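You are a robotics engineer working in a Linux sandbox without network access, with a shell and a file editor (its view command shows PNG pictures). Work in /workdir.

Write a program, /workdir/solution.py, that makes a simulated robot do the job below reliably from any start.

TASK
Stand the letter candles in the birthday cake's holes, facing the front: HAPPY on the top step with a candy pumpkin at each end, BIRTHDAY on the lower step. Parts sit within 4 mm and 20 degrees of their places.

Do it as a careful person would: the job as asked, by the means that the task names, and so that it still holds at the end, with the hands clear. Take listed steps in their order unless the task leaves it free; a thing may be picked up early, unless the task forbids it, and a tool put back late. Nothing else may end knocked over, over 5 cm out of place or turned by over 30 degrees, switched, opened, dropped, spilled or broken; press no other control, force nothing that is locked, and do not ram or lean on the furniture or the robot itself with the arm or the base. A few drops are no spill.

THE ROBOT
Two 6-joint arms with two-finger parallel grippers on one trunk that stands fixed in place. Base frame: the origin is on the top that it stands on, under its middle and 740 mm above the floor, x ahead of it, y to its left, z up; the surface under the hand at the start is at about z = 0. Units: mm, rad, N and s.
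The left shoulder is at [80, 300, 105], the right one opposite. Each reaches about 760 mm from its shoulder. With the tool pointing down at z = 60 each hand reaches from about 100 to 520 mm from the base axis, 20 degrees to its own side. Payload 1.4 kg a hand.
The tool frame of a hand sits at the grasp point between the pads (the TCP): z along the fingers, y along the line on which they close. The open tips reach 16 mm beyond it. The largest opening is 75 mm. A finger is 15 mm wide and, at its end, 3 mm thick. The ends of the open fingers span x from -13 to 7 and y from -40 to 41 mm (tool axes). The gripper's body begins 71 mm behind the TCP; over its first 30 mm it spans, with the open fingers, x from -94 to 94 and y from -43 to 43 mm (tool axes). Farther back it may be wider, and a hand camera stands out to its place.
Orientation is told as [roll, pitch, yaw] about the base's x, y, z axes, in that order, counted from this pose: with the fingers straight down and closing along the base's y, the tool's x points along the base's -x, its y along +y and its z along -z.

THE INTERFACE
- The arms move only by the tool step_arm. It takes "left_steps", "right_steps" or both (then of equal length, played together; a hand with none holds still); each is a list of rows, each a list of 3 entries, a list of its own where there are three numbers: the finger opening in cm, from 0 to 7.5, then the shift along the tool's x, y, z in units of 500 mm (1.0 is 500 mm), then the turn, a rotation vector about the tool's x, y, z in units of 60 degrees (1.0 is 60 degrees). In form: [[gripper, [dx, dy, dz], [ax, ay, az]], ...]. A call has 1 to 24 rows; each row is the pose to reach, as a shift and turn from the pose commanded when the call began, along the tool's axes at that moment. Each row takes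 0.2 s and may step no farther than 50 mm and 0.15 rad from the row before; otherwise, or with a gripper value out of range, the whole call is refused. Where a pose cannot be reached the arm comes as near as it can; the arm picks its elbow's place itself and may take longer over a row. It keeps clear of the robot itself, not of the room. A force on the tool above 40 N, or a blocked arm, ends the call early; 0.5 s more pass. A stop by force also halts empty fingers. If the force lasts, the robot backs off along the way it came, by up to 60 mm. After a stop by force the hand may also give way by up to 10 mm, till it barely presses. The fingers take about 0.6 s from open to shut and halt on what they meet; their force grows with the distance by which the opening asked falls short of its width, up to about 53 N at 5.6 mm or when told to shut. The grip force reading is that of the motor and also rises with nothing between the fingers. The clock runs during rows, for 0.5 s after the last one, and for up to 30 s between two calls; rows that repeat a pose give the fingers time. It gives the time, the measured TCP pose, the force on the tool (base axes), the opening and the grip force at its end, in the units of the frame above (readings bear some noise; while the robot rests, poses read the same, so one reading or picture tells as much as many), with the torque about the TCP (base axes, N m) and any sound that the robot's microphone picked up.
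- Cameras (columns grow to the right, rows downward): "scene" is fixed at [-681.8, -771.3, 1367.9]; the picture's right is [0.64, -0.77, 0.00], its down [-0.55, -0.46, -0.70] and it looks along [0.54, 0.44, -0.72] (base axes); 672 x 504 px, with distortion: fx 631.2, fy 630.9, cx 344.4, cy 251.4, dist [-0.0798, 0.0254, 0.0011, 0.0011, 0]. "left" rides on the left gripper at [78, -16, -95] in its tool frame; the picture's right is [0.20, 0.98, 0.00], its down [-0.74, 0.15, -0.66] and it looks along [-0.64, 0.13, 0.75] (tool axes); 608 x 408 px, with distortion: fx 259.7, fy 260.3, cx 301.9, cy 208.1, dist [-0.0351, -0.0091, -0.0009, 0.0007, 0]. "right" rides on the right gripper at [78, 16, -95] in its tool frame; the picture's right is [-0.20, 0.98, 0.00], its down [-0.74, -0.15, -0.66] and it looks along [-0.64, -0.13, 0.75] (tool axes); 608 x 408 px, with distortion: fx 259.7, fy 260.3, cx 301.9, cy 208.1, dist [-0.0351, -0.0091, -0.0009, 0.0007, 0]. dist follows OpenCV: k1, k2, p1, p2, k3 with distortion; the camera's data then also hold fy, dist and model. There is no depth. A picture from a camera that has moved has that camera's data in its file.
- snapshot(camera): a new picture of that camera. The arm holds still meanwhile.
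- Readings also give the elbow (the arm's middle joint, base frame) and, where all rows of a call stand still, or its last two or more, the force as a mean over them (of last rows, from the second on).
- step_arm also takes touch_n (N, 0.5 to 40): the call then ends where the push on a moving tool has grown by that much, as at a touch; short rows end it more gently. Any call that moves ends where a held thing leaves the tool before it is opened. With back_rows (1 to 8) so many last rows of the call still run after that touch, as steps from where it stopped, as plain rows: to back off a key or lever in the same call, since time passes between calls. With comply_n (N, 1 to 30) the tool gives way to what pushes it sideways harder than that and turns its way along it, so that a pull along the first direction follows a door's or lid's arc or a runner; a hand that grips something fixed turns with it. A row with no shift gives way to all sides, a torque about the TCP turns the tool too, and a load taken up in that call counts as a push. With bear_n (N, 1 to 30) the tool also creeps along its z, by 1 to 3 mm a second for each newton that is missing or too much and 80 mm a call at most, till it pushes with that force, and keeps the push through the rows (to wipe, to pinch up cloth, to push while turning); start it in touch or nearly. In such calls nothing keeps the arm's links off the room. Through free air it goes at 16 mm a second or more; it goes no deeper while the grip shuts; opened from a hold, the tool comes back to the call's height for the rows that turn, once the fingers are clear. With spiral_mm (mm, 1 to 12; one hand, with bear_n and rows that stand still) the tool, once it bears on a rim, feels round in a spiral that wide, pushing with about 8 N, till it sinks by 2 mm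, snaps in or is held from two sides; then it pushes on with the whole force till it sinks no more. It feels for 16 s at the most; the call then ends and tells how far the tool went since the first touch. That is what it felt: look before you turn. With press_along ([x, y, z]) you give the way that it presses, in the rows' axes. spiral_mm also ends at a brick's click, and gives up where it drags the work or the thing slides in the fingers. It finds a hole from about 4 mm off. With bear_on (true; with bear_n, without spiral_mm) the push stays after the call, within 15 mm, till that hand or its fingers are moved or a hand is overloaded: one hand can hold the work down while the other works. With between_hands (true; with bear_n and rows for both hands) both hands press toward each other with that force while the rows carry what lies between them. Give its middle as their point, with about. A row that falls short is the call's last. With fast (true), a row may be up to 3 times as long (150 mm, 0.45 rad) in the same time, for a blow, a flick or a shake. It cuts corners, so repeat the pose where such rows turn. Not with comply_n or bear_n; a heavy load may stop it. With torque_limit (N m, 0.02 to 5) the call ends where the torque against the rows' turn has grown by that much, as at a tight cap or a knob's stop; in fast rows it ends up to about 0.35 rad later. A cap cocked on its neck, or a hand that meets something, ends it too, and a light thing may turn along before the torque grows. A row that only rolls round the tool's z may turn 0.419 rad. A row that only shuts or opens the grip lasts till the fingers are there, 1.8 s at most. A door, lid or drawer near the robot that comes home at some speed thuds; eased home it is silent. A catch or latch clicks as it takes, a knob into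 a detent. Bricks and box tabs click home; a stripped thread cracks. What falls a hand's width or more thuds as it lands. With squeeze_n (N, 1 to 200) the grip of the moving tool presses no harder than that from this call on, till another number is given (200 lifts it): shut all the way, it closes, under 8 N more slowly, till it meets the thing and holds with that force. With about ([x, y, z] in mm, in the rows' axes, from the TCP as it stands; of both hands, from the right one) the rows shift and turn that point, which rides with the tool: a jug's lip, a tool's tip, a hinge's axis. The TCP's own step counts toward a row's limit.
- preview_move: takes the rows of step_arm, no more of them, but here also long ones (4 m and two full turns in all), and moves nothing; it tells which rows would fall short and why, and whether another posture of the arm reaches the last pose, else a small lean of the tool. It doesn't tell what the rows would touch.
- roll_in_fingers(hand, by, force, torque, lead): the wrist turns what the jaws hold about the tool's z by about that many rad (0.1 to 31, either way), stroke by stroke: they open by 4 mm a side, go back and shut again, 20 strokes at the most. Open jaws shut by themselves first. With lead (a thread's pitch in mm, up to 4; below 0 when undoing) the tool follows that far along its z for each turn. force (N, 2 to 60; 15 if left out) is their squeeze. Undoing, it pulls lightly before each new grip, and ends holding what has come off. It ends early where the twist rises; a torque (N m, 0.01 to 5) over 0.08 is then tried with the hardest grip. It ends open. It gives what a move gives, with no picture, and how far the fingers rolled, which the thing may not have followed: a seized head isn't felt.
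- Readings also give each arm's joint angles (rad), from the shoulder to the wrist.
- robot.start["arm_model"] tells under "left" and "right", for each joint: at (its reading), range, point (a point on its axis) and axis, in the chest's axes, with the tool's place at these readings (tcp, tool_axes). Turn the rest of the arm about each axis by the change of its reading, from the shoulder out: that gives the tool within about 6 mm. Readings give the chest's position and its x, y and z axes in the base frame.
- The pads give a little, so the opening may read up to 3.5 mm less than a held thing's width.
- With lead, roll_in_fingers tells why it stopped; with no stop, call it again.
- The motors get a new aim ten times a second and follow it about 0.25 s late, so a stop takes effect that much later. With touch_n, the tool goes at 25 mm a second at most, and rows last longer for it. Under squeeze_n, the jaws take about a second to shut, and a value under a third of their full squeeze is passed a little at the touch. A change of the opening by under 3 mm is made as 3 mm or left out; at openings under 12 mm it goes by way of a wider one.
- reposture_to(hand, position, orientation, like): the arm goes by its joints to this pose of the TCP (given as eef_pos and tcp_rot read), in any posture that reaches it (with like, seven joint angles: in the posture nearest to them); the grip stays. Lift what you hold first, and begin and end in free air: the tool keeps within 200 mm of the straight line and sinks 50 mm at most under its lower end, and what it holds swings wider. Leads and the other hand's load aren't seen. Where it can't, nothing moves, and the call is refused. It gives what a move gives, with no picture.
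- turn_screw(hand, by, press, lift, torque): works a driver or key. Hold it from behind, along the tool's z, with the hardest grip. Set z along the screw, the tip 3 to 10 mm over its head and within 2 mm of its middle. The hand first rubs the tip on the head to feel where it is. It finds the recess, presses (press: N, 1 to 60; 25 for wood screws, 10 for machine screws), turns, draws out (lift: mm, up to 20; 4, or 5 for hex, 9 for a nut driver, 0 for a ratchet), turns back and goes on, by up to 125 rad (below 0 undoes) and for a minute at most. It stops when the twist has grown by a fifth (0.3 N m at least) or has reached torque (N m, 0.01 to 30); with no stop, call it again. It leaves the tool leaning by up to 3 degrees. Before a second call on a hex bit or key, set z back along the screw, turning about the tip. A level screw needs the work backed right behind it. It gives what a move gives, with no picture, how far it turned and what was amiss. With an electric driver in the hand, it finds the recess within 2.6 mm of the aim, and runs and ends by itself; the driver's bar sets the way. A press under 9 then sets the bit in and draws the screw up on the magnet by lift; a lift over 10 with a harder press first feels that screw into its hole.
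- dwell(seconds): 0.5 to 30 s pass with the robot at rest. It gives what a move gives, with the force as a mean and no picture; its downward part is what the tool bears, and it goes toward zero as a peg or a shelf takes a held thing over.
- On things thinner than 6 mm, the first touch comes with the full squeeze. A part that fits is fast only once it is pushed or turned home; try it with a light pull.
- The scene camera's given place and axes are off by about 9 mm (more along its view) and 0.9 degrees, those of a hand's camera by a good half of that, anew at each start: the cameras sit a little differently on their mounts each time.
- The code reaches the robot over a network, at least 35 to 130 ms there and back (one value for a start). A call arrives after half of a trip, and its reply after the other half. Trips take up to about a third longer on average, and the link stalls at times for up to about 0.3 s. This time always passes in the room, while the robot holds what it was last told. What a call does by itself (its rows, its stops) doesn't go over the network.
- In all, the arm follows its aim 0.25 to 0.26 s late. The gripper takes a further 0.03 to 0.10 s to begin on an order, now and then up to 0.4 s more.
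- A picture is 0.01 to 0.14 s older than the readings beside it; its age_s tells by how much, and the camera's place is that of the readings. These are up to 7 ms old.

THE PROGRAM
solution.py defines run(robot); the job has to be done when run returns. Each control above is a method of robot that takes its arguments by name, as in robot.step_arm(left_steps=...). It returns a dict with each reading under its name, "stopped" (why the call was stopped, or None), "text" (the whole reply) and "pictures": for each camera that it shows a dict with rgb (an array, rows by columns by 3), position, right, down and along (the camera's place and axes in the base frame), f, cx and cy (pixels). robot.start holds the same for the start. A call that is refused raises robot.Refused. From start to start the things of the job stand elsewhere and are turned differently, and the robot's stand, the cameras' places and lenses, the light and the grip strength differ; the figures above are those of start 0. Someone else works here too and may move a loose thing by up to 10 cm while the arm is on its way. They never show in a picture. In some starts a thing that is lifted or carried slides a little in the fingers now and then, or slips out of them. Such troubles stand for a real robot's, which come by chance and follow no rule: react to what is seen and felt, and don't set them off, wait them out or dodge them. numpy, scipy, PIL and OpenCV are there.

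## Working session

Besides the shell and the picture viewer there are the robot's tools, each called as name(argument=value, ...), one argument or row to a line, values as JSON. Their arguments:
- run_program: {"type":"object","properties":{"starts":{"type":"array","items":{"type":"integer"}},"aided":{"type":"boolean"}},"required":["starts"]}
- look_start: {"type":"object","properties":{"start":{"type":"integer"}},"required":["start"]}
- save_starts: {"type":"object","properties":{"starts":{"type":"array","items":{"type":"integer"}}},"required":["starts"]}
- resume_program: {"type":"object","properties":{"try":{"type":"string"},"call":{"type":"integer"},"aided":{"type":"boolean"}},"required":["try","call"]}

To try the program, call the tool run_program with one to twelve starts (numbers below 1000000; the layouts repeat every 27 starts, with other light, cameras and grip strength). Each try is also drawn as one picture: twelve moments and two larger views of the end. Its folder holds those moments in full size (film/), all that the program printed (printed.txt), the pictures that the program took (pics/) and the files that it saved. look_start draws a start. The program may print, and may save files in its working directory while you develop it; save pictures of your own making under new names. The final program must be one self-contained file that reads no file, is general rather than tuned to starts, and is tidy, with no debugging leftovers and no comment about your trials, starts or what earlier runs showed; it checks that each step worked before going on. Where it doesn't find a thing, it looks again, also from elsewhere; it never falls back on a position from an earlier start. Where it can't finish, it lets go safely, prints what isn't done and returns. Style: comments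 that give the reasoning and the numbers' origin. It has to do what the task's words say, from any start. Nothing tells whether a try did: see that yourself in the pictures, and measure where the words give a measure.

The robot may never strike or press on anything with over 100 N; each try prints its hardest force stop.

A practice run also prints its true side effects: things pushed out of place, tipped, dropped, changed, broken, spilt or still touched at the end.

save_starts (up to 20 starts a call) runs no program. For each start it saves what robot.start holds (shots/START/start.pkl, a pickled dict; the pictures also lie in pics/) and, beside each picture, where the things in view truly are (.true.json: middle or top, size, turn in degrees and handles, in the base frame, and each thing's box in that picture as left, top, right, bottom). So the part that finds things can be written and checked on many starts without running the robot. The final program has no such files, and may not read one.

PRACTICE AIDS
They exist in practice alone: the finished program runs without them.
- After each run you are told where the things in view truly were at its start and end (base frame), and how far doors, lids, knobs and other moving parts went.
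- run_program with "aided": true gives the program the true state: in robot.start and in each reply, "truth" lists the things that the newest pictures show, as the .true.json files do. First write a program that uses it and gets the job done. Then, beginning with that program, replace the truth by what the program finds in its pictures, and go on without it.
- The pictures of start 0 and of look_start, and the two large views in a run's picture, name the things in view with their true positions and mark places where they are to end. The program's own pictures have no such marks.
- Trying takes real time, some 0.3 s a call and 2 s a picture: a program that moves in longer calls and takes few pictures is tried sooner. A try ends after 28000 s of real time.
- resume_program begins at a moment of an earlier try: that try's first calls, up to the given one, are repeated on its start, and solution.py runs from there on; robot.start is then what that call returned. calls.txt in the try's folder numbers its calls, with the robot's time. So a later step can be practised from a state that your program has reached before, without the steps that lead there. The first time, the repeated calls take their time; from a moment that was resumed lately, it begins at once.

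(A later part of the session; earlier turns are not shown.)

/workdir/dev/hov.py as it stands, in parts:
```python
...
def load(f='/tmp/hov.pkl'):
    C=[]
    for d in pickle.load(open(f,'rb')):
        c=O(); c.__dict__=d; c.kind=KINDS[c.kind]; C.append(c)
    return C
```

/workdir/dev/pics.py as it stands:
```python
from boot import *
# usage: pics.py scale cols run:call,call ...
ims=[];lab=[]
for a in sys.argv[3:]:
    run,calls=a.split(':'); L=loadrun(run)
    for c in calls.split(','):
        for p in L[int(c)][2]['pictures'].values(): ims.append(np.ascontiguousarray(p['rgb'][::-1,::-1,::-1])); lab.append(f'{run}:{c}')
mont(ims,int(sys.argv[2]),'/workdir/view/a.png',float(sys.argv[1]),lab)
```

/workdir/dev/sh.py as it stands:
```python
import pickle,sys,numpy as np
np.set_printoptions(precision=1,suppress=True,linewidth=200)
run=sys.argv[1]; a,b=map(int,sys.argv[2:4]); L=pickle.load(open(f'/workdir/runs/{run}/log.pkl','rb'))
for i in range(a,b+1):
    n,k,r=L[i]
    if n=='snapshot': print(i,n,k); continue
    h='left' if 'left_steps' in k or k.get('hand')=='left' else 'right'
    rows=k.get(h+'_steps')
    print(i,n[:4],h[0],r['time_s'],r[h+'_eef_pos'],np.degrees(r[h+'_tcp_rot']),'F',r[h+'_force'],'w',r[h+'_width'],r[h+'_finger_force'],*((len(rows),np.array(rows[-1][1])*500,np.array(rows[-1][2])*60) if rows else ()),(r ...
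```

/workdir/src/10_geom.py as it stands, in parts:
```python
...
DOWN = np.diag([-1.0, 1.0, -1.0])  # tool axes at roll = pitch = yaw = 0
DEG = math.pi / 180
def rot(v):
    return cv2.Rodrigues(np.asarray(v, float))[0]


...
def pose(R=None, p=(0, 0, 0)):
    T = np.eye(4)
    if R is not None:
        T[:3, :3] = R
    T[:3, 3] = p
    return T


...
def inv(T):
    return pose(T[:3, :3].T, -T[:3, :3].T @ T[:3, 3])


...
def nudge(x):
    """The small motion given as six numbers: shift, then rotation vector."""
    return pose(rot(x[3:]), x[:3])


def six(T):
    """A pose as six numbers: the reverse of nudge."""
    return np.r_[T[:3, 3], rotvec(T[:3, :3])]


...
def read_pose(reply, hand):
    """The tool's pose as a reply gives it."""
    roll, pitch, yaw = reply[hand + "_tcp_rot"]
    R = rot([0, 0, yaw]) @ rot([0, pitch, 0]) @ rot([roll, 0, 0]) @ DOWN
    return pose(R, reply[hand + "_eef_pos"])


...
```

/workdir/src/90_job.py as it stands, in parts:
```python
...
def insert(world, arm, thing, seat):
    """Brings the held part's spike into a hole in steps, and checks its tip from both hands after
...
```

```bash
cd /workdir; sed -n 264,312p runs/027_start136/printed.txt | cut -c1-200; python dev/sh.py 027_start136 640 690 | cut -c1-220
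```

```text
[618] MOVE hole 0 pumpkin cost 27.0 right tilt 14 cake [-17. -44.  62.] -30
[621] look right block:112/115@400,-304,97
    confirm pumpkin 60/69 [-0.7 -0.5  0.2] [-0.1 -0.2 -0. ]
[627] look right block:90/102@400,-304,97
    confirm pumpkin 66/71 [0.6 0.1 0.7] [-0.2  1.   0. ]
[633]  closed width 24.5 miss [-0.2 -0.1 -0.4] y -0.3
[642] look right cake:96/103@380,30,-86
[643] watch 296.82327621510916 [106.4 162.7 210.4]
[644] look left cake:181/190@380,30,-86 block:57/60@365,356,115
[657] look right cake:52/52@380,30,-86
[658] look left cake:161/177@380,30,-86 block:56/60@365,356,115
      hold turn 0.1 shift [-0.  -1.6] left [-0.4  0.3] [658] h22 steer [-6.7 -0.6  0.2] tip [-3.2  5.2 24.3] doubt 0.4 F 1.8
[663] look right cake:50/50@380,30,-86
[664] look left cake:164/177@380,30,-86 block:55/60@365,356,115
      hold turn -0.4 shift [ 0.2 -1.7] left [-0.1  0.4] [664] h5 steer [-5.9 -0.9 -1.9] tip [-3.5  5.5  7.9] doubt 0.3 F -3.2
[669] look right cake:48/49@380,30,-86
[670] look left cake:162/176@380,30,-86 block:56/60@365,356,115
      hold turn -0.4 shift [ 0.3 -1.8] left [-0.1  0.5] [670] h5 steer [-6.5  0.8 -0.1] tip [-2.1  6.1  4.8] doubt 0.2 F 0.8
[675] look right cake:48/48@380,30,-86
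[676] look left cake:161/176@380,30,-86 block:57/60@365,356,115
      hold turn -0.6 shift [ 0.4 -1.8] left [0.2 0.7] [676] h5 steer [-6.8 -0.3  0.1] tip [-3.5  6.4  4.8] doubt 0.2 F -3.4
[681] look right cake:49/49@380,29,-86
[682] look left cake:157/173@380,30,-86 block:57/60@365,356,115
      hold turn -0.8 shift [ 0.4 -1.9] left [-0.1 -0.1] [682] h5 steer [-4.5  1.9  2.1] tip [0.4 4.1 2. ] doubt 0.3 F 2.5
[687] look right cake:49/50@380,29,-86
[688] look left cake:157/176@380,30,-86 block:58/60@365,356,115
      hold turn -1.2 shift [ 0.4 -2. ] left [0.1 0.4] [688] h5 steer [-6.4 -0.  -0.1] tip [-4.   5.   5.9] doubt 0.3 F -1.0
[693] look right cake:49/49@380,29,-86
[694] look left cake:158/175@380,30,-86 block:59/60@365,356,115
      hold turn -1.4 shift [ 0.4 -2. ] left [-0.1 -0. ] [694] h5 steer [-5.8  0.2  0.5] tip [-2.1  5.   4.1] doubt 0.3 F 2.0
[699] look right cake:48/48@380,29,-86
[700] look left cake:159/176@380,30,-86 block:58/60@365,356,115
      hold turn -1.7 shift [ 0.3 -2.1] left [-0.1 -0.1] [700] h5 steer [-5.2  0.7  0.6] tip [-1.5  5.7  4.4] doubt 0.2 F -0.7
[705] look right cake:49/49@380,29,-86
[706] look left cake:161/176@380,29,-86 block:59/60@365,356,115
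      hold turn -1.4 shift [ 0.4 -2. ] left [-0.1  0.1] [706] h5 steer [-6.3  0.4 -0. ] tip [-2.7  5.   5. ] doubt 0.2 F -3.1
[711] look right cake:49/49@379,29,-86
[712] look left cake:160/177@379,29,-86 block:59/60@365,355,115
      hold turn -0.9 shift [ 0.5 -1.9] left [-0.1 -2.2] [712] h5 steer [-5.5 -0.8 -0.9] tip [-1.5  5.   4.4] doubt 0.2 F 2.0
[717] look right cake:47/47@379,29,-86
[718] look left cake:166/178@379,29,-86 block:59/60@365,355,115
      hold turn -1.0 shift [ 0.5 -1.9] left [0.1 0.2] [718] h5 steer [-6.6 -0.3 -0.4] tip [-4.6  4.9  6.2] doubt 0.2 F -2.9
[723] look right cake:48/49@379,29,-86
[724] look left cake:164/179@379,29,-86 block:59/60@365,355,115
      hold turn -1.3 shift [ 0.4 -2. ] left [0.1 0.2] [724] h5 steer [-4.2 -0.  -0.5] tip [-1.6  4.   4.9] doubt 0.2 F -2.4
Trying again: the pumpkin could not be lined up with its hole
[726] MOVE hole 0 pumpkin cost 25.3 right tilt 13 cake [ 17. -44.  62.] -30
[728] look right cake:97/110@379,29,-86
[729] watch 282.9102441483095 [ 99.2 146.9 131.2]
640 step r 1188.1 [364.4, -395.3, 131.1] [  1.4 -15.    6.6] F [0.3, 0.2, -3.7] w 24.5 16.3 2 [-0.7 -0.1 -5. ] [-0.   0.1  0.1]  
641 step r 1193.2 [347.2, -64.5, 208.7] [ -3.7 -17.8  93. ] F [3.2, 2.4, 3.3] w 24.5 16.3 19 [-42.5 332.1 -59.6] [-20.5  -3.9 -82.8]  
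642 snapshot {'camera': 'right'}
643 step l 1200.2 [199.4, 180.9, 129.2] [-18.1 -10.   21.6] F [1.6, -0.8, 2.4] w 0.0 17.6 19 [-206.1 -176.    22.1] [ 25.1  -9.2 -87. ]  
644 snapshot {'camera': 'left'}
645 step r 1203.3 [341.3, 20.1, 212.1] [ -5.8 -21.4  95.3] F [-4.1, -5.3, -4.6] w 24.5 16.5 9 [-82.2   1.9  23.9] [ 2.  -3.7 -1. ]  
646 step r 1204.3 [334.4, 24.4, 211.6] [ -5.4 -21.4  95.6] F [-0.1, -1.6, -2.1] w 24.5 16.4 2 [-5.2  7.6 -0.5] [-0.4 -0.4 -0.3]  
647 step r 1205.6 [338.5, 30.2, 185.6] [ -2.7 -19.   94.6] F [-6.2, -7.5, -5.6] w 24.5 15.2 4 [ 4.9 -1.2 28.6] [-3.   2.7  0.7]  
648 step r 1206.6 [339.4, 32.3, 185.7] [ -2.7 -19.1  94.7] F [-6.3, -6.7, -6.3] w 24.5 16.0 2 [-0.8 -0.3  0.8] [-0.4 -0.1 -0.1]  
649 step r 1208.5 [340.9, 34.8, 161.3] [  0.3 -16.9  93.7] F [0.0, -0.3, 0.7] w 24.5 15.6 4 [ 6.2 -2.4 24.5] [-2.6  2.4  0.6]  
650 step r 1209.5 [340.9, 34.8, 161.2] [  0.3 -16.9  93.7] F [-1.8, -1.3, 0.6] w 24.5 16.5 2 [ 0.2 -0.1  0.6] [-0.2  0.1 -0.2]  
651 step r 1210.6 [339.6, 33.6, 141.8] [  2.5 -15.   93.2] F [-5.7, -5.5, -2.6] w 24.5 16.8 3 [ 4.4 -1.6 17.4] [-1.3  1.3  0.2]  
652 step r 1211.6 [339.7, 35.0, 140.5] [  2.5 -15.   93.3] F [3.9, 4.8, 2.5] w 24.5 15.9 2 [-1.6  0.  -0.2] [ 0.2 -0.2 -0.2]  
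653 step r 1213.3 [339.8, 35.8, 120.0] [  2.3 -15.2  93.4] F [7.1, 7.9, 3.3] w 24.5 16.2 3 [ 4.7 -0.7 18. ] [ 0.2 -0.2 -0.2]  
654 step r 1214.2 [341.4, 37.8, 122.3] [  1.8 -15.7  93.8] F [-2.3, -1.8, -3.3] w 24.5 16.2 2 [-0.6  0.2 -1.6] [ 0.1 -0.1 -0.2]  
655 step r 1215.2 [342.4, 37.6, 122.5] [  1.6 -15.8  94. ] F [1.0, 0.8, -2.6] w 24.5 16.6 2 [ 1.   0.1 -0.7] [-0.   0.1 -0. ]  
656 step r 1216.2 [342.5, 36.4, 122.7] [  1.7 -15.7  94.1] F [6.8, 8.6, 1.8] w 24.5 16.8 2 [ 0.9  0.1 -0.5] [-0.1  0.1  0.1]  
657 snapshot {'camera': 'right'}
658 snapshot {'camera': 'left'}
659 step r 1221.6 [340.2, 34.0, 102.9] [  1.9 -15.4  93.9] F [7.1, 7.9, 2.6] w 24.5 16.2 3 [ 5.8 -1.1 18.5] [ 0.2 -0.1  0.3]  
660 step r 1222.7 [341.7, 36.2, 105.1] [  1.5 -15.8  94. ] F [-4.2, -4.1, -3.3] w 24.5 16.1 2 [-1.3 -0.1  0.1] [ 0.1 -0.1  0.1]  
661 step r 1223.6 [341.7, 35.4, 104.0] [  1.6 -15.7  94. ] F [-0.1, 1.3, 1.0] w 24.5 16.1 2 [ 0.5 -0.1  1. ] [-0.   0.   0.2]  
662 step r 1224.6 [342.0, 36.7, 105.3] [  1.4 -15.9  94. ] F [-6.4, -6.7, -3.2] w 24.5 16.3 2 [-0.2 -0.1  0.5] [0.  0.  0.1]  
663 snapshot {'camera': 'right'}
664 snapshot {'camera': 'left'}
665 step r 1229.6 [342.8, 37.9, 103.3] [  1.6 -15.8  94. ] F [-2.4, -2.5, 0.2] w 24.5 16.6 2 [0.4 0.6 2.2] [-0.1  0.6  0.2]  
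666 step r 1230.8 [342.7, 37.0, 102.5] [  1.6 -15.5  94. ] F [-2.3, -2.2, -0.5] w 24.5 16.1 2 [1.  0.  0.3] [-0.   0.3  0.2]  
667 step r 1231.7 [342.3, 36.7, 102.1] [  1.6 -15.3  93.6] F [-6.1, -8.3, -3.8] w 24.5 16.1 2 [0.3 0.  0. ] [-0.   0.2  0.1]  
668 step r 1232.7 [342.1, 35.6, 102.4] [  1.7 -15.3  93.5] F [0.2, -0.3, 0.8] w 24.5 15.6 2 [ 0.1 -0.  -0.2] [-0.1  0.1  0. ]  
669 snapshot {'camera': 'right'}
670 snapshot {'camera': 'left'}
671 step r 1237.6 [342.3, 37.1, 102.8] [  1.6 -15.3  93.6] F [-5.3, -5.9, -2.8] w 24.5 15.5 2 [-0.7 -0.1  0.1] [ 0.   0.1 -0.1]  
672 step r 1238.7 [342.6, 37.5, 103.0] [  1.7 -15.2  93.6] F [-1.6, -2.4, 1.0] w 24.5 16.1 2 [ 0.3 -0.   0.1] [-0.   0.1 -0. ]  
673 step r 1239.7 [341.5, 35.0, 100.7] [  2.1 -14.8  93.4] F [4.2, 3.6, 2.0] w 24.5 16.4 2 [0.6 0.  0.1] [ 0.  0. -0.]  
674 step r 1240.7 [342.5, 36.9, 102.4] [  1.8 -15.1  93.5] F [-5.0, -5.7, -3.4] w 24.5 16.2 2 [-1.3  0.1 -0.8] [ 0.1 -0.1 -0.1]  
675 snapshot {'camera': 'right'}
676 snapshot {'camera': 'left'}
677 step r 1245.7 [340.5, 37.6, 102.6] [  1.6 -14.8  93.9] F [-4.2, -5.2, -3.2] w 24.5 16.2 2 [-0.1  0.7  0. ] [-0.   0.2 -0.1]  
678 step r 1246.6 [341.7, 36.6, 103.3] [  1.6 -14.8  93.7] F [2.1, 1.7, 2.6] w 24.5 16.1 2 [ 0.5  0.  -0.1] [-0.  -0.   0.1]  
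679 step r 1247.6 [341.4, 36.6, 102.9] [  1.7 -14.8  93.7] F [0.8, 1.2, 1.3] w 24.5 16.1 2 [ 0.  -0.1  0.5] [-0.1 -0.  -0. ]  
680 step r 1248.6 [339.8, 35.2, 100.4] [  2.1 -14.4  93.6] F [7.1, 5.6, 2.5] w 24.5 15.8 2 [-0.1 -0.   0.3] [-0. -0. -0.]  
681 snapshot {'camera': 'right'}
682 snapshot {'camera': 'left'}
683 step r 1254.1 [342.2, 38.7, 105.1] [  1.3 -15.1  93.8] F [-6.3, -7.1, -4.6] w 24.5 16.8 2 [-1.8 -0.9 -1.7] [ 0.3 -0.1 -0. ]  
684 step r 1255.1 [341.8, 37.1, 103.8] [  1.6 -14.9  93.7] F [2.1, 2.3, 3.0] w 24.5 16.1 2 [ 1.2 -0.   0.7] [-0.1  0.1  0.1]  
685 step r 1256.3 [342.5, 37.3, 104.1] [  1.5 -15.   93.7] F [-0.4, -0.2, -0.7] w 24.5 16.0 2 [ 0.1 -0.   0.2] [-0.  0.  0.]  
686 step r 1257.2 [342.4, 37.1, 103.5] [  1.6 -14.9  93.6] F [-3.4, -4.9, -1.0] w 24.5 15.9 2 [ 0.2 -0.   0.4] [-0.1  0.1  0. ]  
687 snapshot {'camera': 'right'}
688 snapshot {'camera': 'left'}
689 step r 1262.6 [342.5, 36.5, 101.9] [  1.7 -14.4  93.6] F [-6.5, -7.5, -3.5] w 24.5 16.3 2 [1.2 0.  0.7] [-0.1  0.5  0. ]  
690 step r 1264.1 [342.5, 36.0, 102.3] [  1.8 -14.3  93.6] F [1.5, 3.2, 1.8] w 24.5 16.2 2 [ 0.1  0.  -0.4] [-0.  0.  0.]  
```

```bash
cd /workdir; python dev/pics.py 1.0 3 027_start136:239,256,260,269,270,277,283,290,298; cat > dev/drift.py <<'E'
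import pickle,sys,numpy as np
sys.path.insert(0,'/workdir/dev')
exec(open('/workdir/src/10_geom.py').read())
np.set_printoptions(precision=1,suppress=True,linewidth=200)
L=pickle.load(open(f'/workdir/runs/{sys.argv[1]}/log.pkl','rb')); h=sys.argv[2]; a,b=map(int,sys.argv[3:5])
aim=None
for i,(n,k,r) in enumerate(L[:b]):
    if isinstance(r,str): continue
    if n=='reposture_to' and k['hand']==h:
        ro,p,y=k['orientation']; aim=pose(rot([0,0,y])@rot([0,p,0])@rot([ro,0,0])@DOWN,k['position'])
    if n=='step_arm' and h+'_steps' in k:
        row=k[h+'_steps'][-1]; aim=aim@nudge(np.r_[np.array(row[1])*500,np.array(row[2])*60*DEG])
        if i>=a and len(k[h+'_steps'])>8:
            d=six(inv(aim)@read_pose(r,h)); print(i,h,'read-aim (tool axes)',d[:3],d[3:]/DEG,np.array(r[h+'_eef_pos']))
    if i>=a and (r.get('stopped') or n=='reposture_to'): print(i,n,k.get('hand'),r.get('stopped'))
E
python dev/drift.py 027_start136 right 150 650
```

```text
171 right read-aim (tool axes) [-1.1 -1.3  1.3] [ 0.1 -0.3  0.8] [ 248.7 -430.6  214.2]
194 right read-aim (tool axes) [ 1.6  1.5 -1. ] [-0.3  0.4 -0.4] [278.5  67.1 127.8]
196 right read-aim (tool axes) [ 1.8 -1.4 -1.4] [ 0.3  0.6 -0.6] [279.7  65.3 128.4]
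232 right read-aim (tool axes) [-0.6  0.3  0.9] [ 0.4 -0.3  0.7] [ 246.1 -430.   214. ]
257 right read-aim (tool axes) [ 0.3  0.9 -0.5] [-0.5  0.2 -0.6] [306.1 -12.8 128.3]
259 right read-aim (tool axes) [ 1.   2.4 -1.3] [-0.5 -0.   0.7] [305.6 -13.8 126.6]
271 right read-aim (tool axes) [ 1.2 -1.2  0.2] [0.3 0.5 0.6] [ 246.6 -432.1  215.1]
273 step_arm None stopped in row 10 (left hand): the held thing left the tool; the commanded pose is now the measured one
274 reposture_to left None
279 right read-aim (tool axes) [ 1.6 -3.   0.3] [ 0.5  0.9 -0.2] [ 333.2 -353.2  126.7]
281 right read-aim (tool axes) [-0.3 -2.   1.1] [0.4 0.1 1.1] [ 248.3 -431.3  214.5]
287 right read-aim (tool axes) [-2.  -4.7  1.3] [ 1.2  0.1 -0. ] [ 334.7 -257.8  126.8]
289 right read-aim (tool axes) [ 3.  -4.5  1.1] [0.6 0.6 0.8] [276.8 -53.  125. ]
291 right read-aim (tool axes) [-2.4 -9.7  1.7] [ 1.4 -0.  -0.5] [275.2 236.9 130.3]
293 right read-aim (tool axes) [0.5 3.3 2.1] [-0.8  0.3  1.6] [ 388.  -356.9  180.5]
296 right read-aim (tool axes) [ 1.2 -2.5  0.1] [0.8 0.8 1. ] [ 248.  -432.8  215.5]
300 right read-aim (tool axes) [ 4.8  0.4 -3.8] [0.5 0.6 1.2] [ 439.4 -368.9  110.7]
322 right read-aim (tool axes) [ 0.4 -4.5  0.8] [-0.   0.4 -0.2] [354.1 -94.5 225.8]
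386 right read-aim (tool axes) [ 3.8 -5.3 -1.7] [0.9 0.6 0.7] [428.9 -74.1 228.8]
390 right read-aim (tool axes) [ 2.7 -4.8 -0.5] [ 0.2  0.  -0.2] [423.2  12.7 228.8]
429 right read-aim (tool axes) [ 2.4 -1.5 -2.5] [0.7 0.1 1. ] [ 430.8 -227.2  115.7]
454 right read-aim (tool axes) [ 3.7 -3.7 -1.3] [0.2 0.4 0. ] [423.2 -54.7 227.2]
497 right read-aim (tool axes) [-0.3  1.6 -0.7] [-0.3  0.   1.1] [ 244.4 -429.5  214.4]
504 right read-aim (tool axes) [ 2.  -2.  -0.1] [ 0.5  0.9 -0. ] [ 332.1 -352.6  126.4]
506 right read-aim (tool axes) [ 0.2 -1.8  1.1] [0.5 0.4 1.1] [ 247.7 -431.6  213.7]
510 right read-aim (tool axes) [  1.9 -12.3   1.4] [ 1.5  1.1 -1. ] [306.4 205.2 215.2]
513 right read-aim (tool axes) [-1.7 -3.   0.4] [ 1.2 -0.3  0.9] [ 334.2 -256.5  127.7]
515 right read-aim (tool axes) [ 2.4 -5.3 -0. ] [0.9 0.6 0.7] [277.1 -54.4 126. ]
517 right read-aim (tool axes) [ 0.4 -2.   0.5] [0.4 0.2 1.2] [ 247.7 -431.8  214.3]
521 right read-aim (tool axes) [ 2.8 -0.6  0.4] [-0.6  0.4 -0.5] [ 384.7 -362.8  127.2]
523 right read-aim (tool axes) [ 1.9 -2.1 -0.1] [0.6 0.7 1. ] [ 247.  -433.1  214.9]
544 step_arm None stopped in row 2 (left hand): the held thing left the tool; the commanded pose is now the measured one
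545 reposture_to left None
551 right read-aim (tool axes) [ 0.2 -6.4  0.8] [1.1 0.9 0.1] [ 335.3 -356.1  127.5]
553 right read-aim (tool axes) [ 0.  -3.4  0.6] [0.8 0.4 1.6] [ 249.2 -432.1  214.5]
559 right read-aim (tool axes) [-4.7 -4.3  1.2] [ 1.4 -0.4  0.1] [ 336.7 -258.7  127.9]
561 right read-aim (tool axes) [  1.8 -10.7   3. ] [1.5 0.8 0.6] [283.2 -55.5 125. ]
563 right read-aim (tool axes) [ 0.4 -2.6  0.7] [0.9 0.5 1.8] [ 248.3 -432.1  214.1]
569 right read-aim (tool axes) [ 4.8 -1.3  3.1] [-0.4  0.7 -0.1] [ 387.1 -365.2  126.6]
571 right read-aim (tool axes) [ 2.2 -3.3 -0.3] [1.  0.9 1.5] [ 247.9 -433.9  215.3]
592 step_arm None stopped in row 1 (left hand): the held thing left the tool; the commanded pose is now the measured one
593 reposture_to left None
599 right read-aim (tool axes) [ 1.1 -8.6  1.9] [1.6 0.9 0.2] [ 335.8 -358.5  126.6]
601 right read-aim (tool axes) [ 2.2 -4.6  0.5] [1.2 1.  2. ] [ 249.4 -434.5  214.9]
607 right read-aim (tool axes) [-6.5 -6.5  2.7] [ 1.8 -1.   0.3] [ 338.5 -261.2  126.7]
609 right read-aim (tool axes) [  2.8 -13.9   3.7] [2.1 0.7 0.4] [285.8 -57.3 123.8]
611 right read-aim (tool axes) [ -5.  -22.9   2.5] [ 2.4 -0.1 -0.8] [287.1 231.4 125.6]
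613 right read-aim (tool axes) [5.3 1.5 4.8] [-0.2  1.3  1.6] [ 395.1 -355.2  184.7]
616 right read-aim (tool axes) [ 2.3 -3.6  0.1] [1.2 1.1 1.7] [ 248.3 -434.2  214.9]
620 right read-aim (tool axes) [-2.5 -7.  -1.6] [ 1.3 -0.1  0.7] [ 306.8 -405.9  108.4]
641 right read-aim (tool axes) [  7.2 -11.5   1.5] [1.6 0.9 1.7] [347.2 -64.5 208.7]
645 right read-aim (tool axes) [  8.2 -13.3   1.4] [0.9 1.  0.7] [341.3  20.1 212.1]
```

View /workdir/view/a.png

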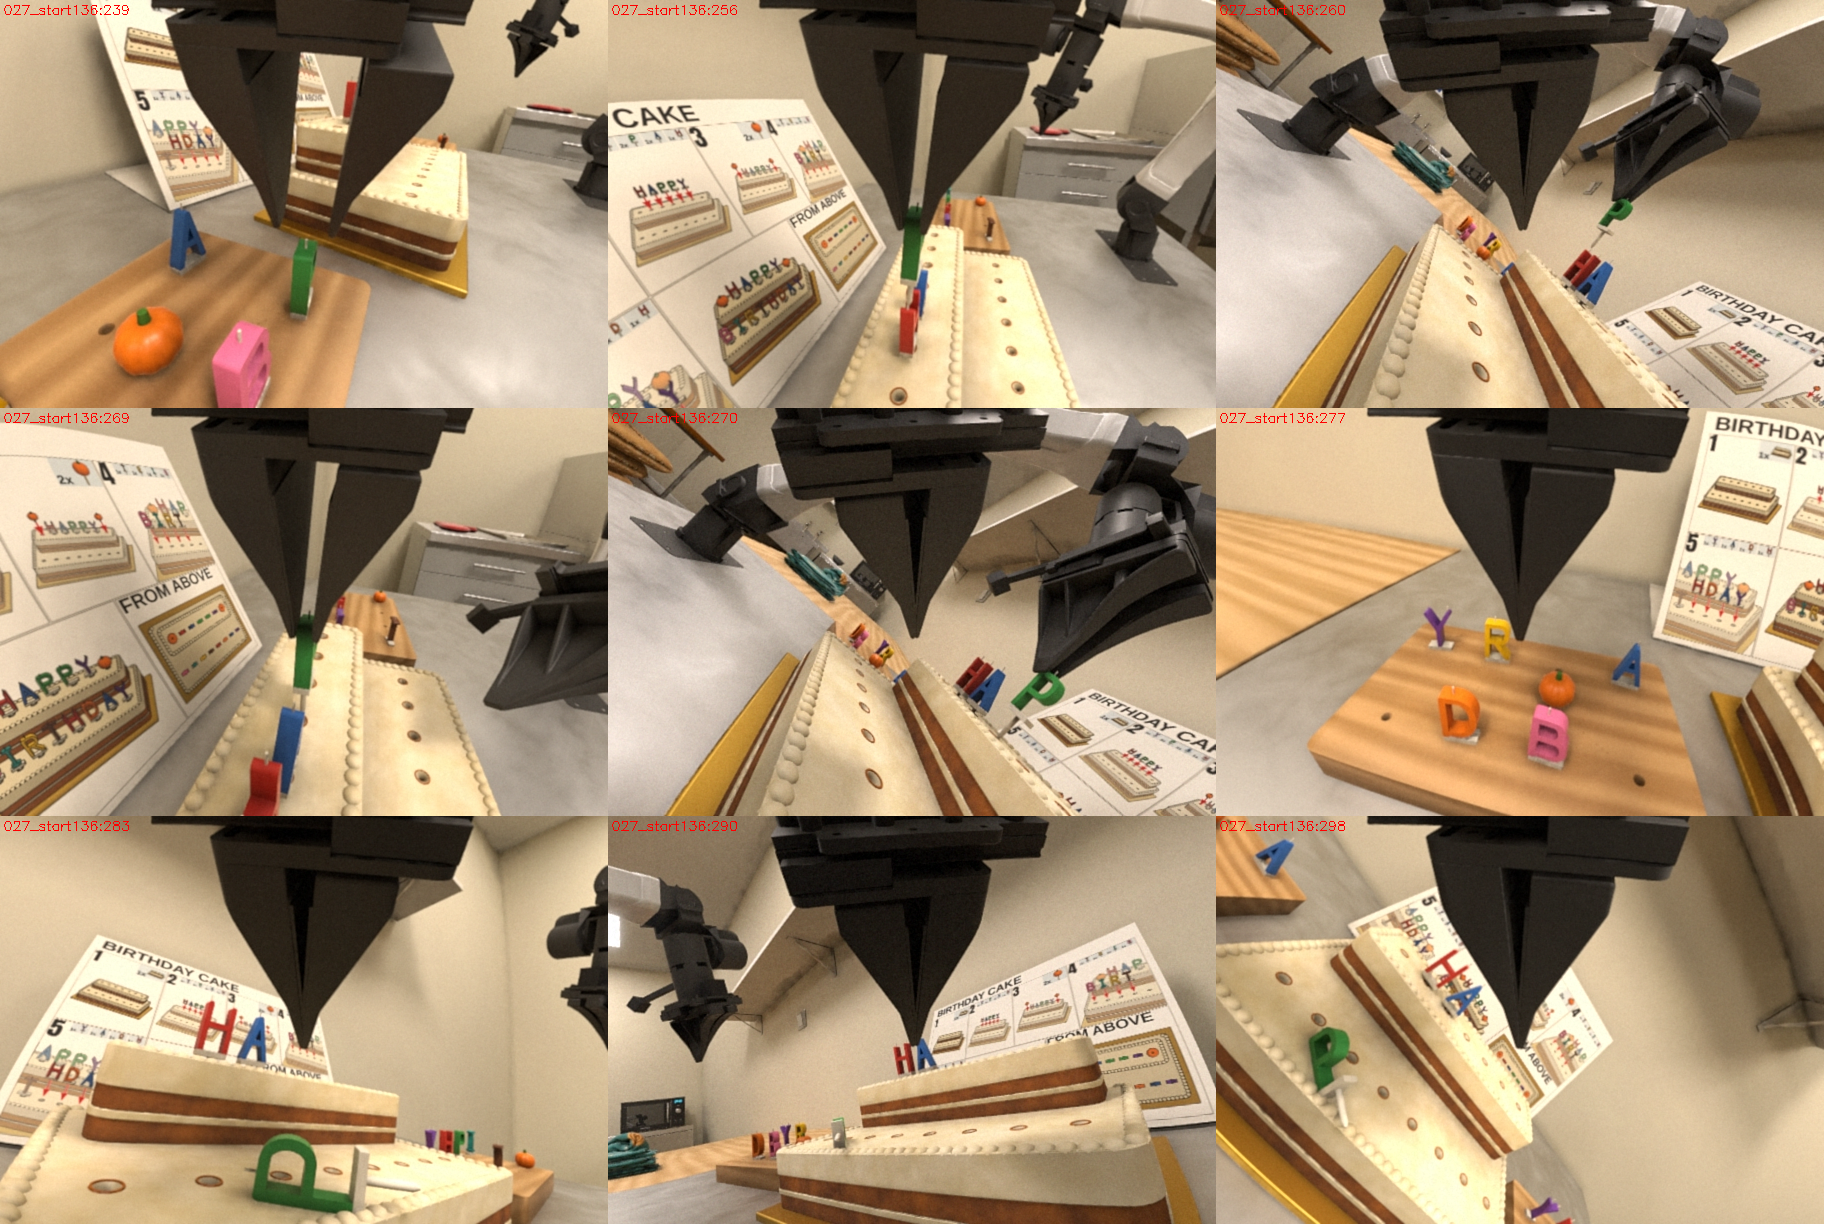

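```bash
cd /workdir; grep -n -B14 -A6 "Trying" runs/027_start146/printed.txt | grep -v "sink\|^--" | cut -c1-170 | head -150
```

```text
471-      hold turn -0.9 shift [ 0.3 -1.8] left [0.3 0.3] [1144] h5 steer [ 0.2  0.  -0.3] tip [0.4 0.2 4.8] doubt 0.3 F -2.9
472-[1153] look left cake:16/16@274,7,-19 block:101/137@397,-300,91
473-[1154] look right cake:86/87@274,7,-19
474-      hold turn -1.7 shift [ 0.4 -2. ] left [ 0.3 -0.1] [1154] h-2 steer [-0.1  0.5  0. ] tip [-1.3  0.3 -1.6] doubt 0.3 F -3.7
480-[1167] look right cake:87/89@274,7,-19
481-    confirm D 89/112 [-1.   0.2  0.1] [-0.2 -2.6  4.4]
482-[1167] MOVE hole 12 D cost 10.8 right tilt 14 cake [ 51. -44.  62.] 0
483-[1170] look right cake:71/85@274,7,-19
484-    confirm D 65/120 [-0.2 -1.5 -0.4] [ -1.   -0.1 -12.3]
485:Trying again: the D does not show where it stood
486-[1173] look right block:125/134@397,-300,91
487-[1176] look left block:126/146@392,362,81
488-[1178] look left cake:79/79@274,7,-19
489-[1181] look right block:135/148@397,-300,91 cake:62/68@274,7,-19
490-[1184] look left block:125/142@392,362,81
491-[1187] look right cake:70/74@274,7,-19
492-parts H1/-3 T10/-2 P3/-4 I8/2 H11/0 Y3/-172 pumpkin0/0 P4/-5 B7/0 A2/-5 A0/169 R9/-2 Y5/-5 pumpkin6/60 D13/152 places 5
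493-left [-1.1 -0.   0.2 -0.2  0.2  1.5] [-1.3 -2.8 -2. ] [-0.3  0.2 -0.4  0.1  0.1  0.5]
494-right [-0.7 -0.5 -0.5  2.3 -1.  -0.8] [ 1.9  1.6 -7.8] [-0.4 -0.5  0.1  0.6  0.9 -0.3]
495-[1187] MOVE hole 12 D cost 22.0 right tilt 0 cake [ 51. -44.  62.] 0
496-[1189] look right cake:50/74@274,7,-19
497-    confirm D 21/45 [-0.1  0.2 -0.3] [-0.5 -0.1  1.4]
498:Trying again: the D does not show where it stood
499-[1192] look right block:122/138@397,-300,91
500-[1195] look left block:124/144@392,362,81
501-[1197] look left cake:79/79@274,7,-19
502-[1200] look right block:143/147@397,-300,91 cake:57/67@274,7,-19
503-[1203] look left block:128/142@392,362,81
504-[1206] look right cake:64/73@274,7,-19
525-      hold turn 3.2 shift [ 0.8 -2.2] left [0. 0.] [1266] h5 steer [-0.1  0.7 -0.7] tip [-0.7  0.3  5.6] doubt 0.2 F 3.0
526-[1272] look left cake:18/18@274,7,-19 block:115/143@397,-300,91
527-[1273] look right cake:49/50@274,7,-19 block:127/152@397,-300,91
528-      hold turn 3.4 shift [ 0.7 -2.2] left [-0.   0.2] [1273] h-2 steer [-0.1 -0.2 -0.4] tip [ 0.3  0.4 -0.7] doubt 0.3 F 1.3
534-[1286] look right cake:41/42@274,7,-19 block:128/152@397,-300,91
535-    confirm D 99/124 [1.2 0.8 0.6] [ 0.1  4.2 -3.5]
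536-[1286] MOVE hole 12 D cost 10.8 right tilt 14 cake [ 51. -44.  62.] 0
537-[1290] look right cake:86/101@274,7,-19
538-    confirm D 31/61 [-0.2 -0.7 -0. ] [-0.6  0.2  2. ]
539:Trying again: the D does not show where it stood
540-[1293] look right block:125/135@397,-300,91
541-[1296] look left block:124/146@392,362,81
542-[1298] look left cake:79/79@274,7,-19
543-[1301] look right block:139/148@397,-300,91 cake:63/68@274,7,-19
544-[1304] look left block:124/142@392,362,81
545-[1307] look right cake:68/74@274,7,-19
602-[1435] MOVE hole 14 Y cost 10.0 right tilt 20 cake [119. -44.  62.] 0
603-[1439] look right block:93/104@397,-300,91
604-    confirm Y 81/82 [ 0.8 -0.2 -0.8] [-0.7 -0.2 -2.7]
605-[1444] look right block:108/116@397,-300,91
606-    confirm Y 70/74 [ 0.3 -0.2 -0.4] [ 0.4 -0.1  1.2]
607-[1451]  closed width 8.3 miss [-0.2 -0.4  0.1] y -0.5
608-[1461] look right block:140/170@397,-300,91
609-[1462] watch 303.4420635621413 [289.6 149.  252.3]
610-[1463] look left cake:16/18@274,7,-19 block:94/107@397,-300,91
611-[1473] look right block:142/170@397,-300,91
612-[1474] look left cake:15/17@274,7,-19
613-      hold turn 0.7 shift [ 1.9 -0.7] left [-1.3 -1. ] [1474] h22 steer [ 0.5  0.2 -0.1] tip [-4.4  0.1 22.6] doubt 0.3 F 0.7
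614-[1479] look right block:144/170@397,-300,91
615-[1480] look left 
616:Trying again: the cake is out of sight
617-[1482] MOVE hole 14 Y cost 27.9 right tilt 21 cake [119. -44.  62.] 0
618-[1484] look right block:144/170@397,-300,91
619-[1485] watch 303.436731381587 [289.6 149.  252.3]
620-[1486] look left cake:17/18@274,7,-19 block:92/103@397,-300,91
621-[1497] look right block:143/170@397,-300,91
622-[1498] look left cake:16/17@274,7,-19 block:41/51@397,-300,91
623-      hold turn 0.3 shift [ 2.8 -1.4] left [-1.4 -0.7] [1498] h22 steer [0.1 0.3 0. ] tip [-2.1  0.5 23.2] doubt 0.2 F 2.5
624-[1501] look right block:142/170@397,-300,91
625-[1502] look left cake:14/17@274,7,-19
626-      hold turn 0.1 shift [ 3.  -2.2] left [-0.9 -0.5] [1502] h5 steer [ 0.3  0.2 -0. ] tip [-0.2 -0.2  5.5] doubt 0.1 F 1.4
627-[1507] look right block:142/170@397,-300,91
628-[1508] look left 
629:Trying again: the cake is out of sight
630-[1510] MOVE hole 14 Y cost 28.5 right tilt 20 block [-84. -40.  28.] -150
631-[1513] look right block:93/98@397,-300,91
632-[1514] watch 452.7316935256063 [459.9  42.3 182.1]
633-[1515] look left block:122/143@397,-300,91
634-[1523] look right block:51/61@397,-300,91
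635-[1524] look left block:124/144@397,-300,91
648-[1552] look left block:113/131@397,-300,91
649-    confirm Y 67/71 [0.4 0.3 0.2] [-0.5 -0.4 -0.1]
650-[1552] MOVE hole 14 Y cost 15.5 right tilt 0 cake [119. -44.  62.] 0
651-[1555] look right block:75/83@397,-300,91
652-    confirm Y 73/78 [ 0.9 -0.6 -0. ] [-0.9 -0.4 -1.3]
653-[1561] look right block:57/64@397,-300,91
654-    confirm Y 59/64 [ 0.2  0.2 -0.5] [0.2 0.1 0.3]
655-[1567]  closed width 8.3 miss [-0.1  0.6 -0.7] y 0.1
656-[1577] look right cake:21/21@274,7,-19 block:121/157@397,-300,91
657-[1578] watch 303.44128283816036 [289.6 149.  252.3]
658-[1579] look left cake:16/17@274,7,-19 block:91/103@397,-300,91
659-[1591] look right block:151/165@397,-300,91
660-[1592] look left block:48/59@397,-300,91
661:Trying again: the cake is out of sight
662-[1594] MOVE hole 14 Y cost 31.2 right tilt 0 cake [119. -44.  62.] 0
663-[1596] look right cake:21/21@274,7,-19 block:137/160@397,-300,91
664-[1597] watch 303.44577371566015 [289.6 149.  252.3]
665-[1598] look left cake:15/17@274,7,-19 block:88/105@397,-300,91
666-[1610] look right block:145/165@397,-300,91
667-[1611] look left cake:15/16@274,7,-19 block:52/64@397,-300,91
668-      hold turn 1.3 shift [ 0.6 -0.1] left [-0.2 -0.6] [1611] h22 steer [ 0.4 -0.2  1.2] tip [-2.8  1.2 20.2] doubt 0.2 F 1.5
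669-[1614] look right block:140/163@397,-300,91
670-[1615] look left block:45/55@397,-300,91
671:Trying again: the cake is out of sight
672-[1617] MOVE hole 14 Y cost 44.4 right tilt 2 cake [119. -44.  62.] -6
673-[1619] look right cake:19/21@274,7,-19 block:125/152@397,-300,91
674-[1620] watch 303.4517999700306 [289.6 149.  252.3]
675-[1621] look left cake:16/17@274,7,-19 block:91/104@397,-300,91
676-[1632] look right block:129/156@397,-300,91
677-[1633] look left cake:16/17@274,7,-19 block:57/62@397,-300,91
678-      hold turn 1.4 shift [ 0.6 -0.3] left [-0.1 -0.5] [1633] h22 steer [-0.9 -0.4  2.6] tip [ 0.4  1.2 19.2] doubt 0.2 F 2.3
679-[1636] look right block:133/153@397,-300,91
680-[1637] look left cake:14/16@274,7,-19 block:47/58@397,-300,91
681-      hold turn 1.4 shift [ 0.7 -0.4] left [ 0.  -0.7] [1637] h5 steer [ 0.2 -0.5  0.3] tip [0.1 0.4 4.8] doubt 0.1 F 2.9
682-[1643] look right block:125/152@397,-300,91
683-[1644] look left 
684:Trying again: the cake is out of sight
685-[1646] MOVE hole 14 Y cost 50.7 right tilt 2 block [-84. -40.  28.] -150
686-[1649] look right block:95/99@397,-300,91
687-[1650] watch 462.08464442002605 [461.1  41.3 210.4]
688-[1651] look left block:143/163@397,-300,91
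689-[1659] look right block:61/68@397,-300,91
690-[1660] look left block:147/163@397,-300,91
```

```bash
cd /workdir; grep -n -B8 -A3 "Trying" runs/027_start154/printed.txt | grep -v "sink\|^--" | cut -c1-170 | head -40; echo; grep -n -B6 -A2 "Trying" runs/027_start148/printed.txt | grep -v "sink\|^--" | cut -c1-170 | head -50; echo;  grep -n -B4 -A2 "Trying" runs/027_start150/printed.txt | grep -v "sink\|^--" | cut -c1-170 | head -30; grep -n -B8 -A3 "Trying" runs/024_start134/printed.txt | cut -c1-170 | head -30
```

```text
45-[109] look left cake:81/88@324,-19,-84
46-[110] watch 229.5070883825605 [ 187.1 -128.4  100.8]
47-[111] look right cake:61/71@324,-18,-84
48-[117] look left cake:61/61@324,-18,-84
49-[118] look right cake:64/72@324,-18,-84
50-      hold turn -0.5 shift [-0.2 -1.4] left [-0.3  0.6] [118] h22 steer [-0.5  0.1  1.5] tip [-0.   1.7 22.4] doubt 0.3 F 3.6
51-[123] look left cake:54/55@324,-18,-84
52-[124] look right 
53:Trying again: the cake is out of sight
54-[126] MOVE hole 2 A cost 20.8 left tilt 19 cake [-119.  -44.   62.] -30
55-[128] look left cake:102/114@324,-18,-84
56-[129] watch 373.2793844393753 [ 455.7 -161.8  257.6]
105-[248] look left block:41/46@393,313,103
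106-    confirm P 97/99 [ 0.2  0.2 -0.3] [-0.3 -0.1 -0.3]
107-[255]  closed width 8.5 miss [-0.4 -0.2 -0.7] y -0.4
108-[265] look left cake:75/75@325,-18,-84
109-[266] watch 212.90990346157693 [ 187.1 -128.4  100.8]
110-[267] look right cake:67/94@325,-18,-84
111-[275] look left cake:48/48@325,-18,-84
112-[276] look right 
113:Trying again: the cake is out of sight
114-[278] MOVE hole 3 P cost 20.8 left tilt 26 cake [-119.  -44.   62.] -30
115-[280] look left cake:90/101@325,-18,-84
116-[282] watch 238.90394689575191 [118.  -43.  185.4]

293-[710] MOVE hole 8 I cost 10.8 left tilt 26 cake [-85. -44.  62.] 0
294-[713] look left cake:99/107@328,-93,-162 block:71/84@383,-436,89
295-    confirm I 61/72 [-0.3 -1.2  0.6] [ 1.7 -0.2  4.6]
296-[724] look left cake:71/72@328,-93,-162
297-    confirm I 60/72 [-0.1  0.2 -0.5] [ 0.5 -0.  -2.9]
298-[732]  closed width 8.0 miss [ 0.3 -0.6  0.7] y 0.3
299:Trying again: the left arm was stopped: out of reach
300-[747] MOVE hole 8 I cost 10.0 left tilt 26 cake [-85. -44.  62.] 0
301-[749] look left cake:24/24@328,-93,-162 block:109/112@345,210,100
335-[823] look left block:74/78@344,210,100 cake:90/90@328,-93,-162
336-    confirm R 91/113 [ 0.7 -0.4 -0.6] [-0.3 -0.7  0.2]
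337-[829]  closed width 8.5 miss [ 0.5 -0.2  0.5] y 0.8
338-[839] look left cake:69/89@328,-93,-162 block:127/138@388,-442,89
339-[840] watch 352.6791324167144 [ 211.  -274.3  273. ]
340-[841] look right cake:59/67@329,-93,-162
341:Trying again: the left arm was stopped: out of reach
342-[847] MOVE hole 9 R cost 21.2 left tilt 0 cake [ 51. -44.  62.] -150
343-[849] look left cake:40/51@329,-93,-162
344:Trying again: the right hand finds no place to watch from
345-[850] MOVE hole 9 R cost 21.2 left tilt 0 cake [ 85. -44.  62.] -150
346-[852] look left cake:57/58@329,-93,-162
347:Trying again: the right hand finds no place to watch from
348-[853] MOVE hole 9 R cost 21.2 left tilt 0 cake [ 85. -44.  62.] 0
349-[855] look left cake:69/85@329,-93,-162 block:135/141@387,-442,89

65-[149] look left block:78/78@308,340,90
66-    confirm P 78/81 [ 0.2  0.2 -0.4] [-0.4 -1.2  1.1]
67-[153] look left block:79/79@308,339,90
68-    confirm P 77/82 [-0.5 -0.1  0.4] [-0.2  1.4  0.1]
69:Trying again: the P stands otherwise than planned
70-[155] MOVE hole 3 P cost 36.5 right tilt 20 cake [  0.  42. 108.] 0
71-[157] look right block:80/84@329,-309,111
72-    confirm P 75/77 [-0.4  0.4  0.2] [0.5 0.9 0.8]
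73:Trying again: the P stands otherwise than planned
74-[158] MOVE hole 3 P cost 40.8 left tilt 20 cake [ 68.  42. 108.] 60
75-[160] look left block:45/45@308,339,90 cake:79/105@278,10,-179
422-[997]  closed width 8.3 miss [ 0.  -0.6  0.7] y -0.3
423-[1007] look left block:130/146@310,341,90
424-[1008] watch 253.2381850203048 [ 92.6 -91.2 221.6]
425-[1009] look right cake:50/58@278,11,-179 block:133/147@331,-309,111
426:Trying again: the left arm was stopped: out of reach
427-[1022] MOVE hole 12 D cost 24.0 left tilt 26 cake [119. -44.  62.] -30
428-[1024] look left cake:109/119@279,11,-179 block:94/104@313,341,90
193-[460] look left cake:99/107@282,-79,-95 block:65/73@371,264,86
194-    confirm pumpkin 58/65 [-0.4  0.4  0.4] [-0.7 -0.7 -0. ]
195-[460] MOVE hole 7 B cost 10.0 left tilt 20 cake [-119.  -44.   62.] 0
196-[463] look left block:73/75@371,264,86
197-    confirm B 93/125 [0.6 0.9 0.4] [ 0.9 -0.5  2.4]
198-[468] look left block:73/76@371,264,86
199-    confirm B 87/106 [ 0.5 -0.4 -0.7] [-0.4 -0.2 -1.2]
200-[474]  closed width 8.7 miss [-0.   0.2  0.2] y -0.0
201:Trying again: the left arm was stopped: stopped in row 2 (left hand): the force on the tool passed its limit at 40 N (the readings are from after the stop); the comma
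202-[479] MOVE hole 7 B cost 10.0 left tilt 20 cake [-119.  -44.   62.] 0
203-[481] look left cake:126/128@282,-79,-95
204-[482] watch 349.4190793699781 [ -18.4 -112.   225.7]
--
406-[985] look right cake:77/78@282,-80,-95 block:73/100@309,-409,66
407-      hold turn -0.4 shift [-1.5 -2.6] left [0.3 0.8] [985] h12 steer [-0.6  0.3  0.7] tip [ 0.   3.1 16.1] doubt 0.9 F -4.3
408-[988] look left 
409-[989] look right cake:73/78@282,-80,-95 block:77/100@309,-409,66
410-      hold turn -2.1 shift [-0.8 -2.5] left [ 0.8 -0.5] [989] h5 steer [-0.1 -0.   0. ] tip [0.5 0.6 3.4] doubt 0.7 F -0.2
411-[998] look left 
412-[999] look right cake:72/79@282,-80,-95 block:75/100@309,-409,66
413-      hold turn -3.3 shift [ 0.2 -2.5] left [ 1.7 -0.4] [999] h-2 steer [ 0.6 -1.3 -0.8] tip [-2.3 -1.   0.6] doubt 0.7 F -1.7
414:Trying again: the left arm can't reach
415-[1002] MOVE hole 14 Y cost 27.6 left tilt 23 block [-84.  40.  28.] 150
416-[1004] look left block:74/83@371,262,86 cake:65/68@282,-80,-95
417-[1005] watch 391.0909538364015 [ 434.3 -152.8  200.7]
--
419-[1014] look left block:53/65@371,262,86
420-[1015] look right block:74/130@371,262,86
421-      hold turn -2.1 shift [ 0.6 -2.8] left [-1.2 -0.2] [1015] h12 steer [-0.8 -0.3  0.4] tip [-1.9  0.6 10.8] doubt 0.6 F -1.7
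422-[1018] look left block:54/66@371,262,86
```

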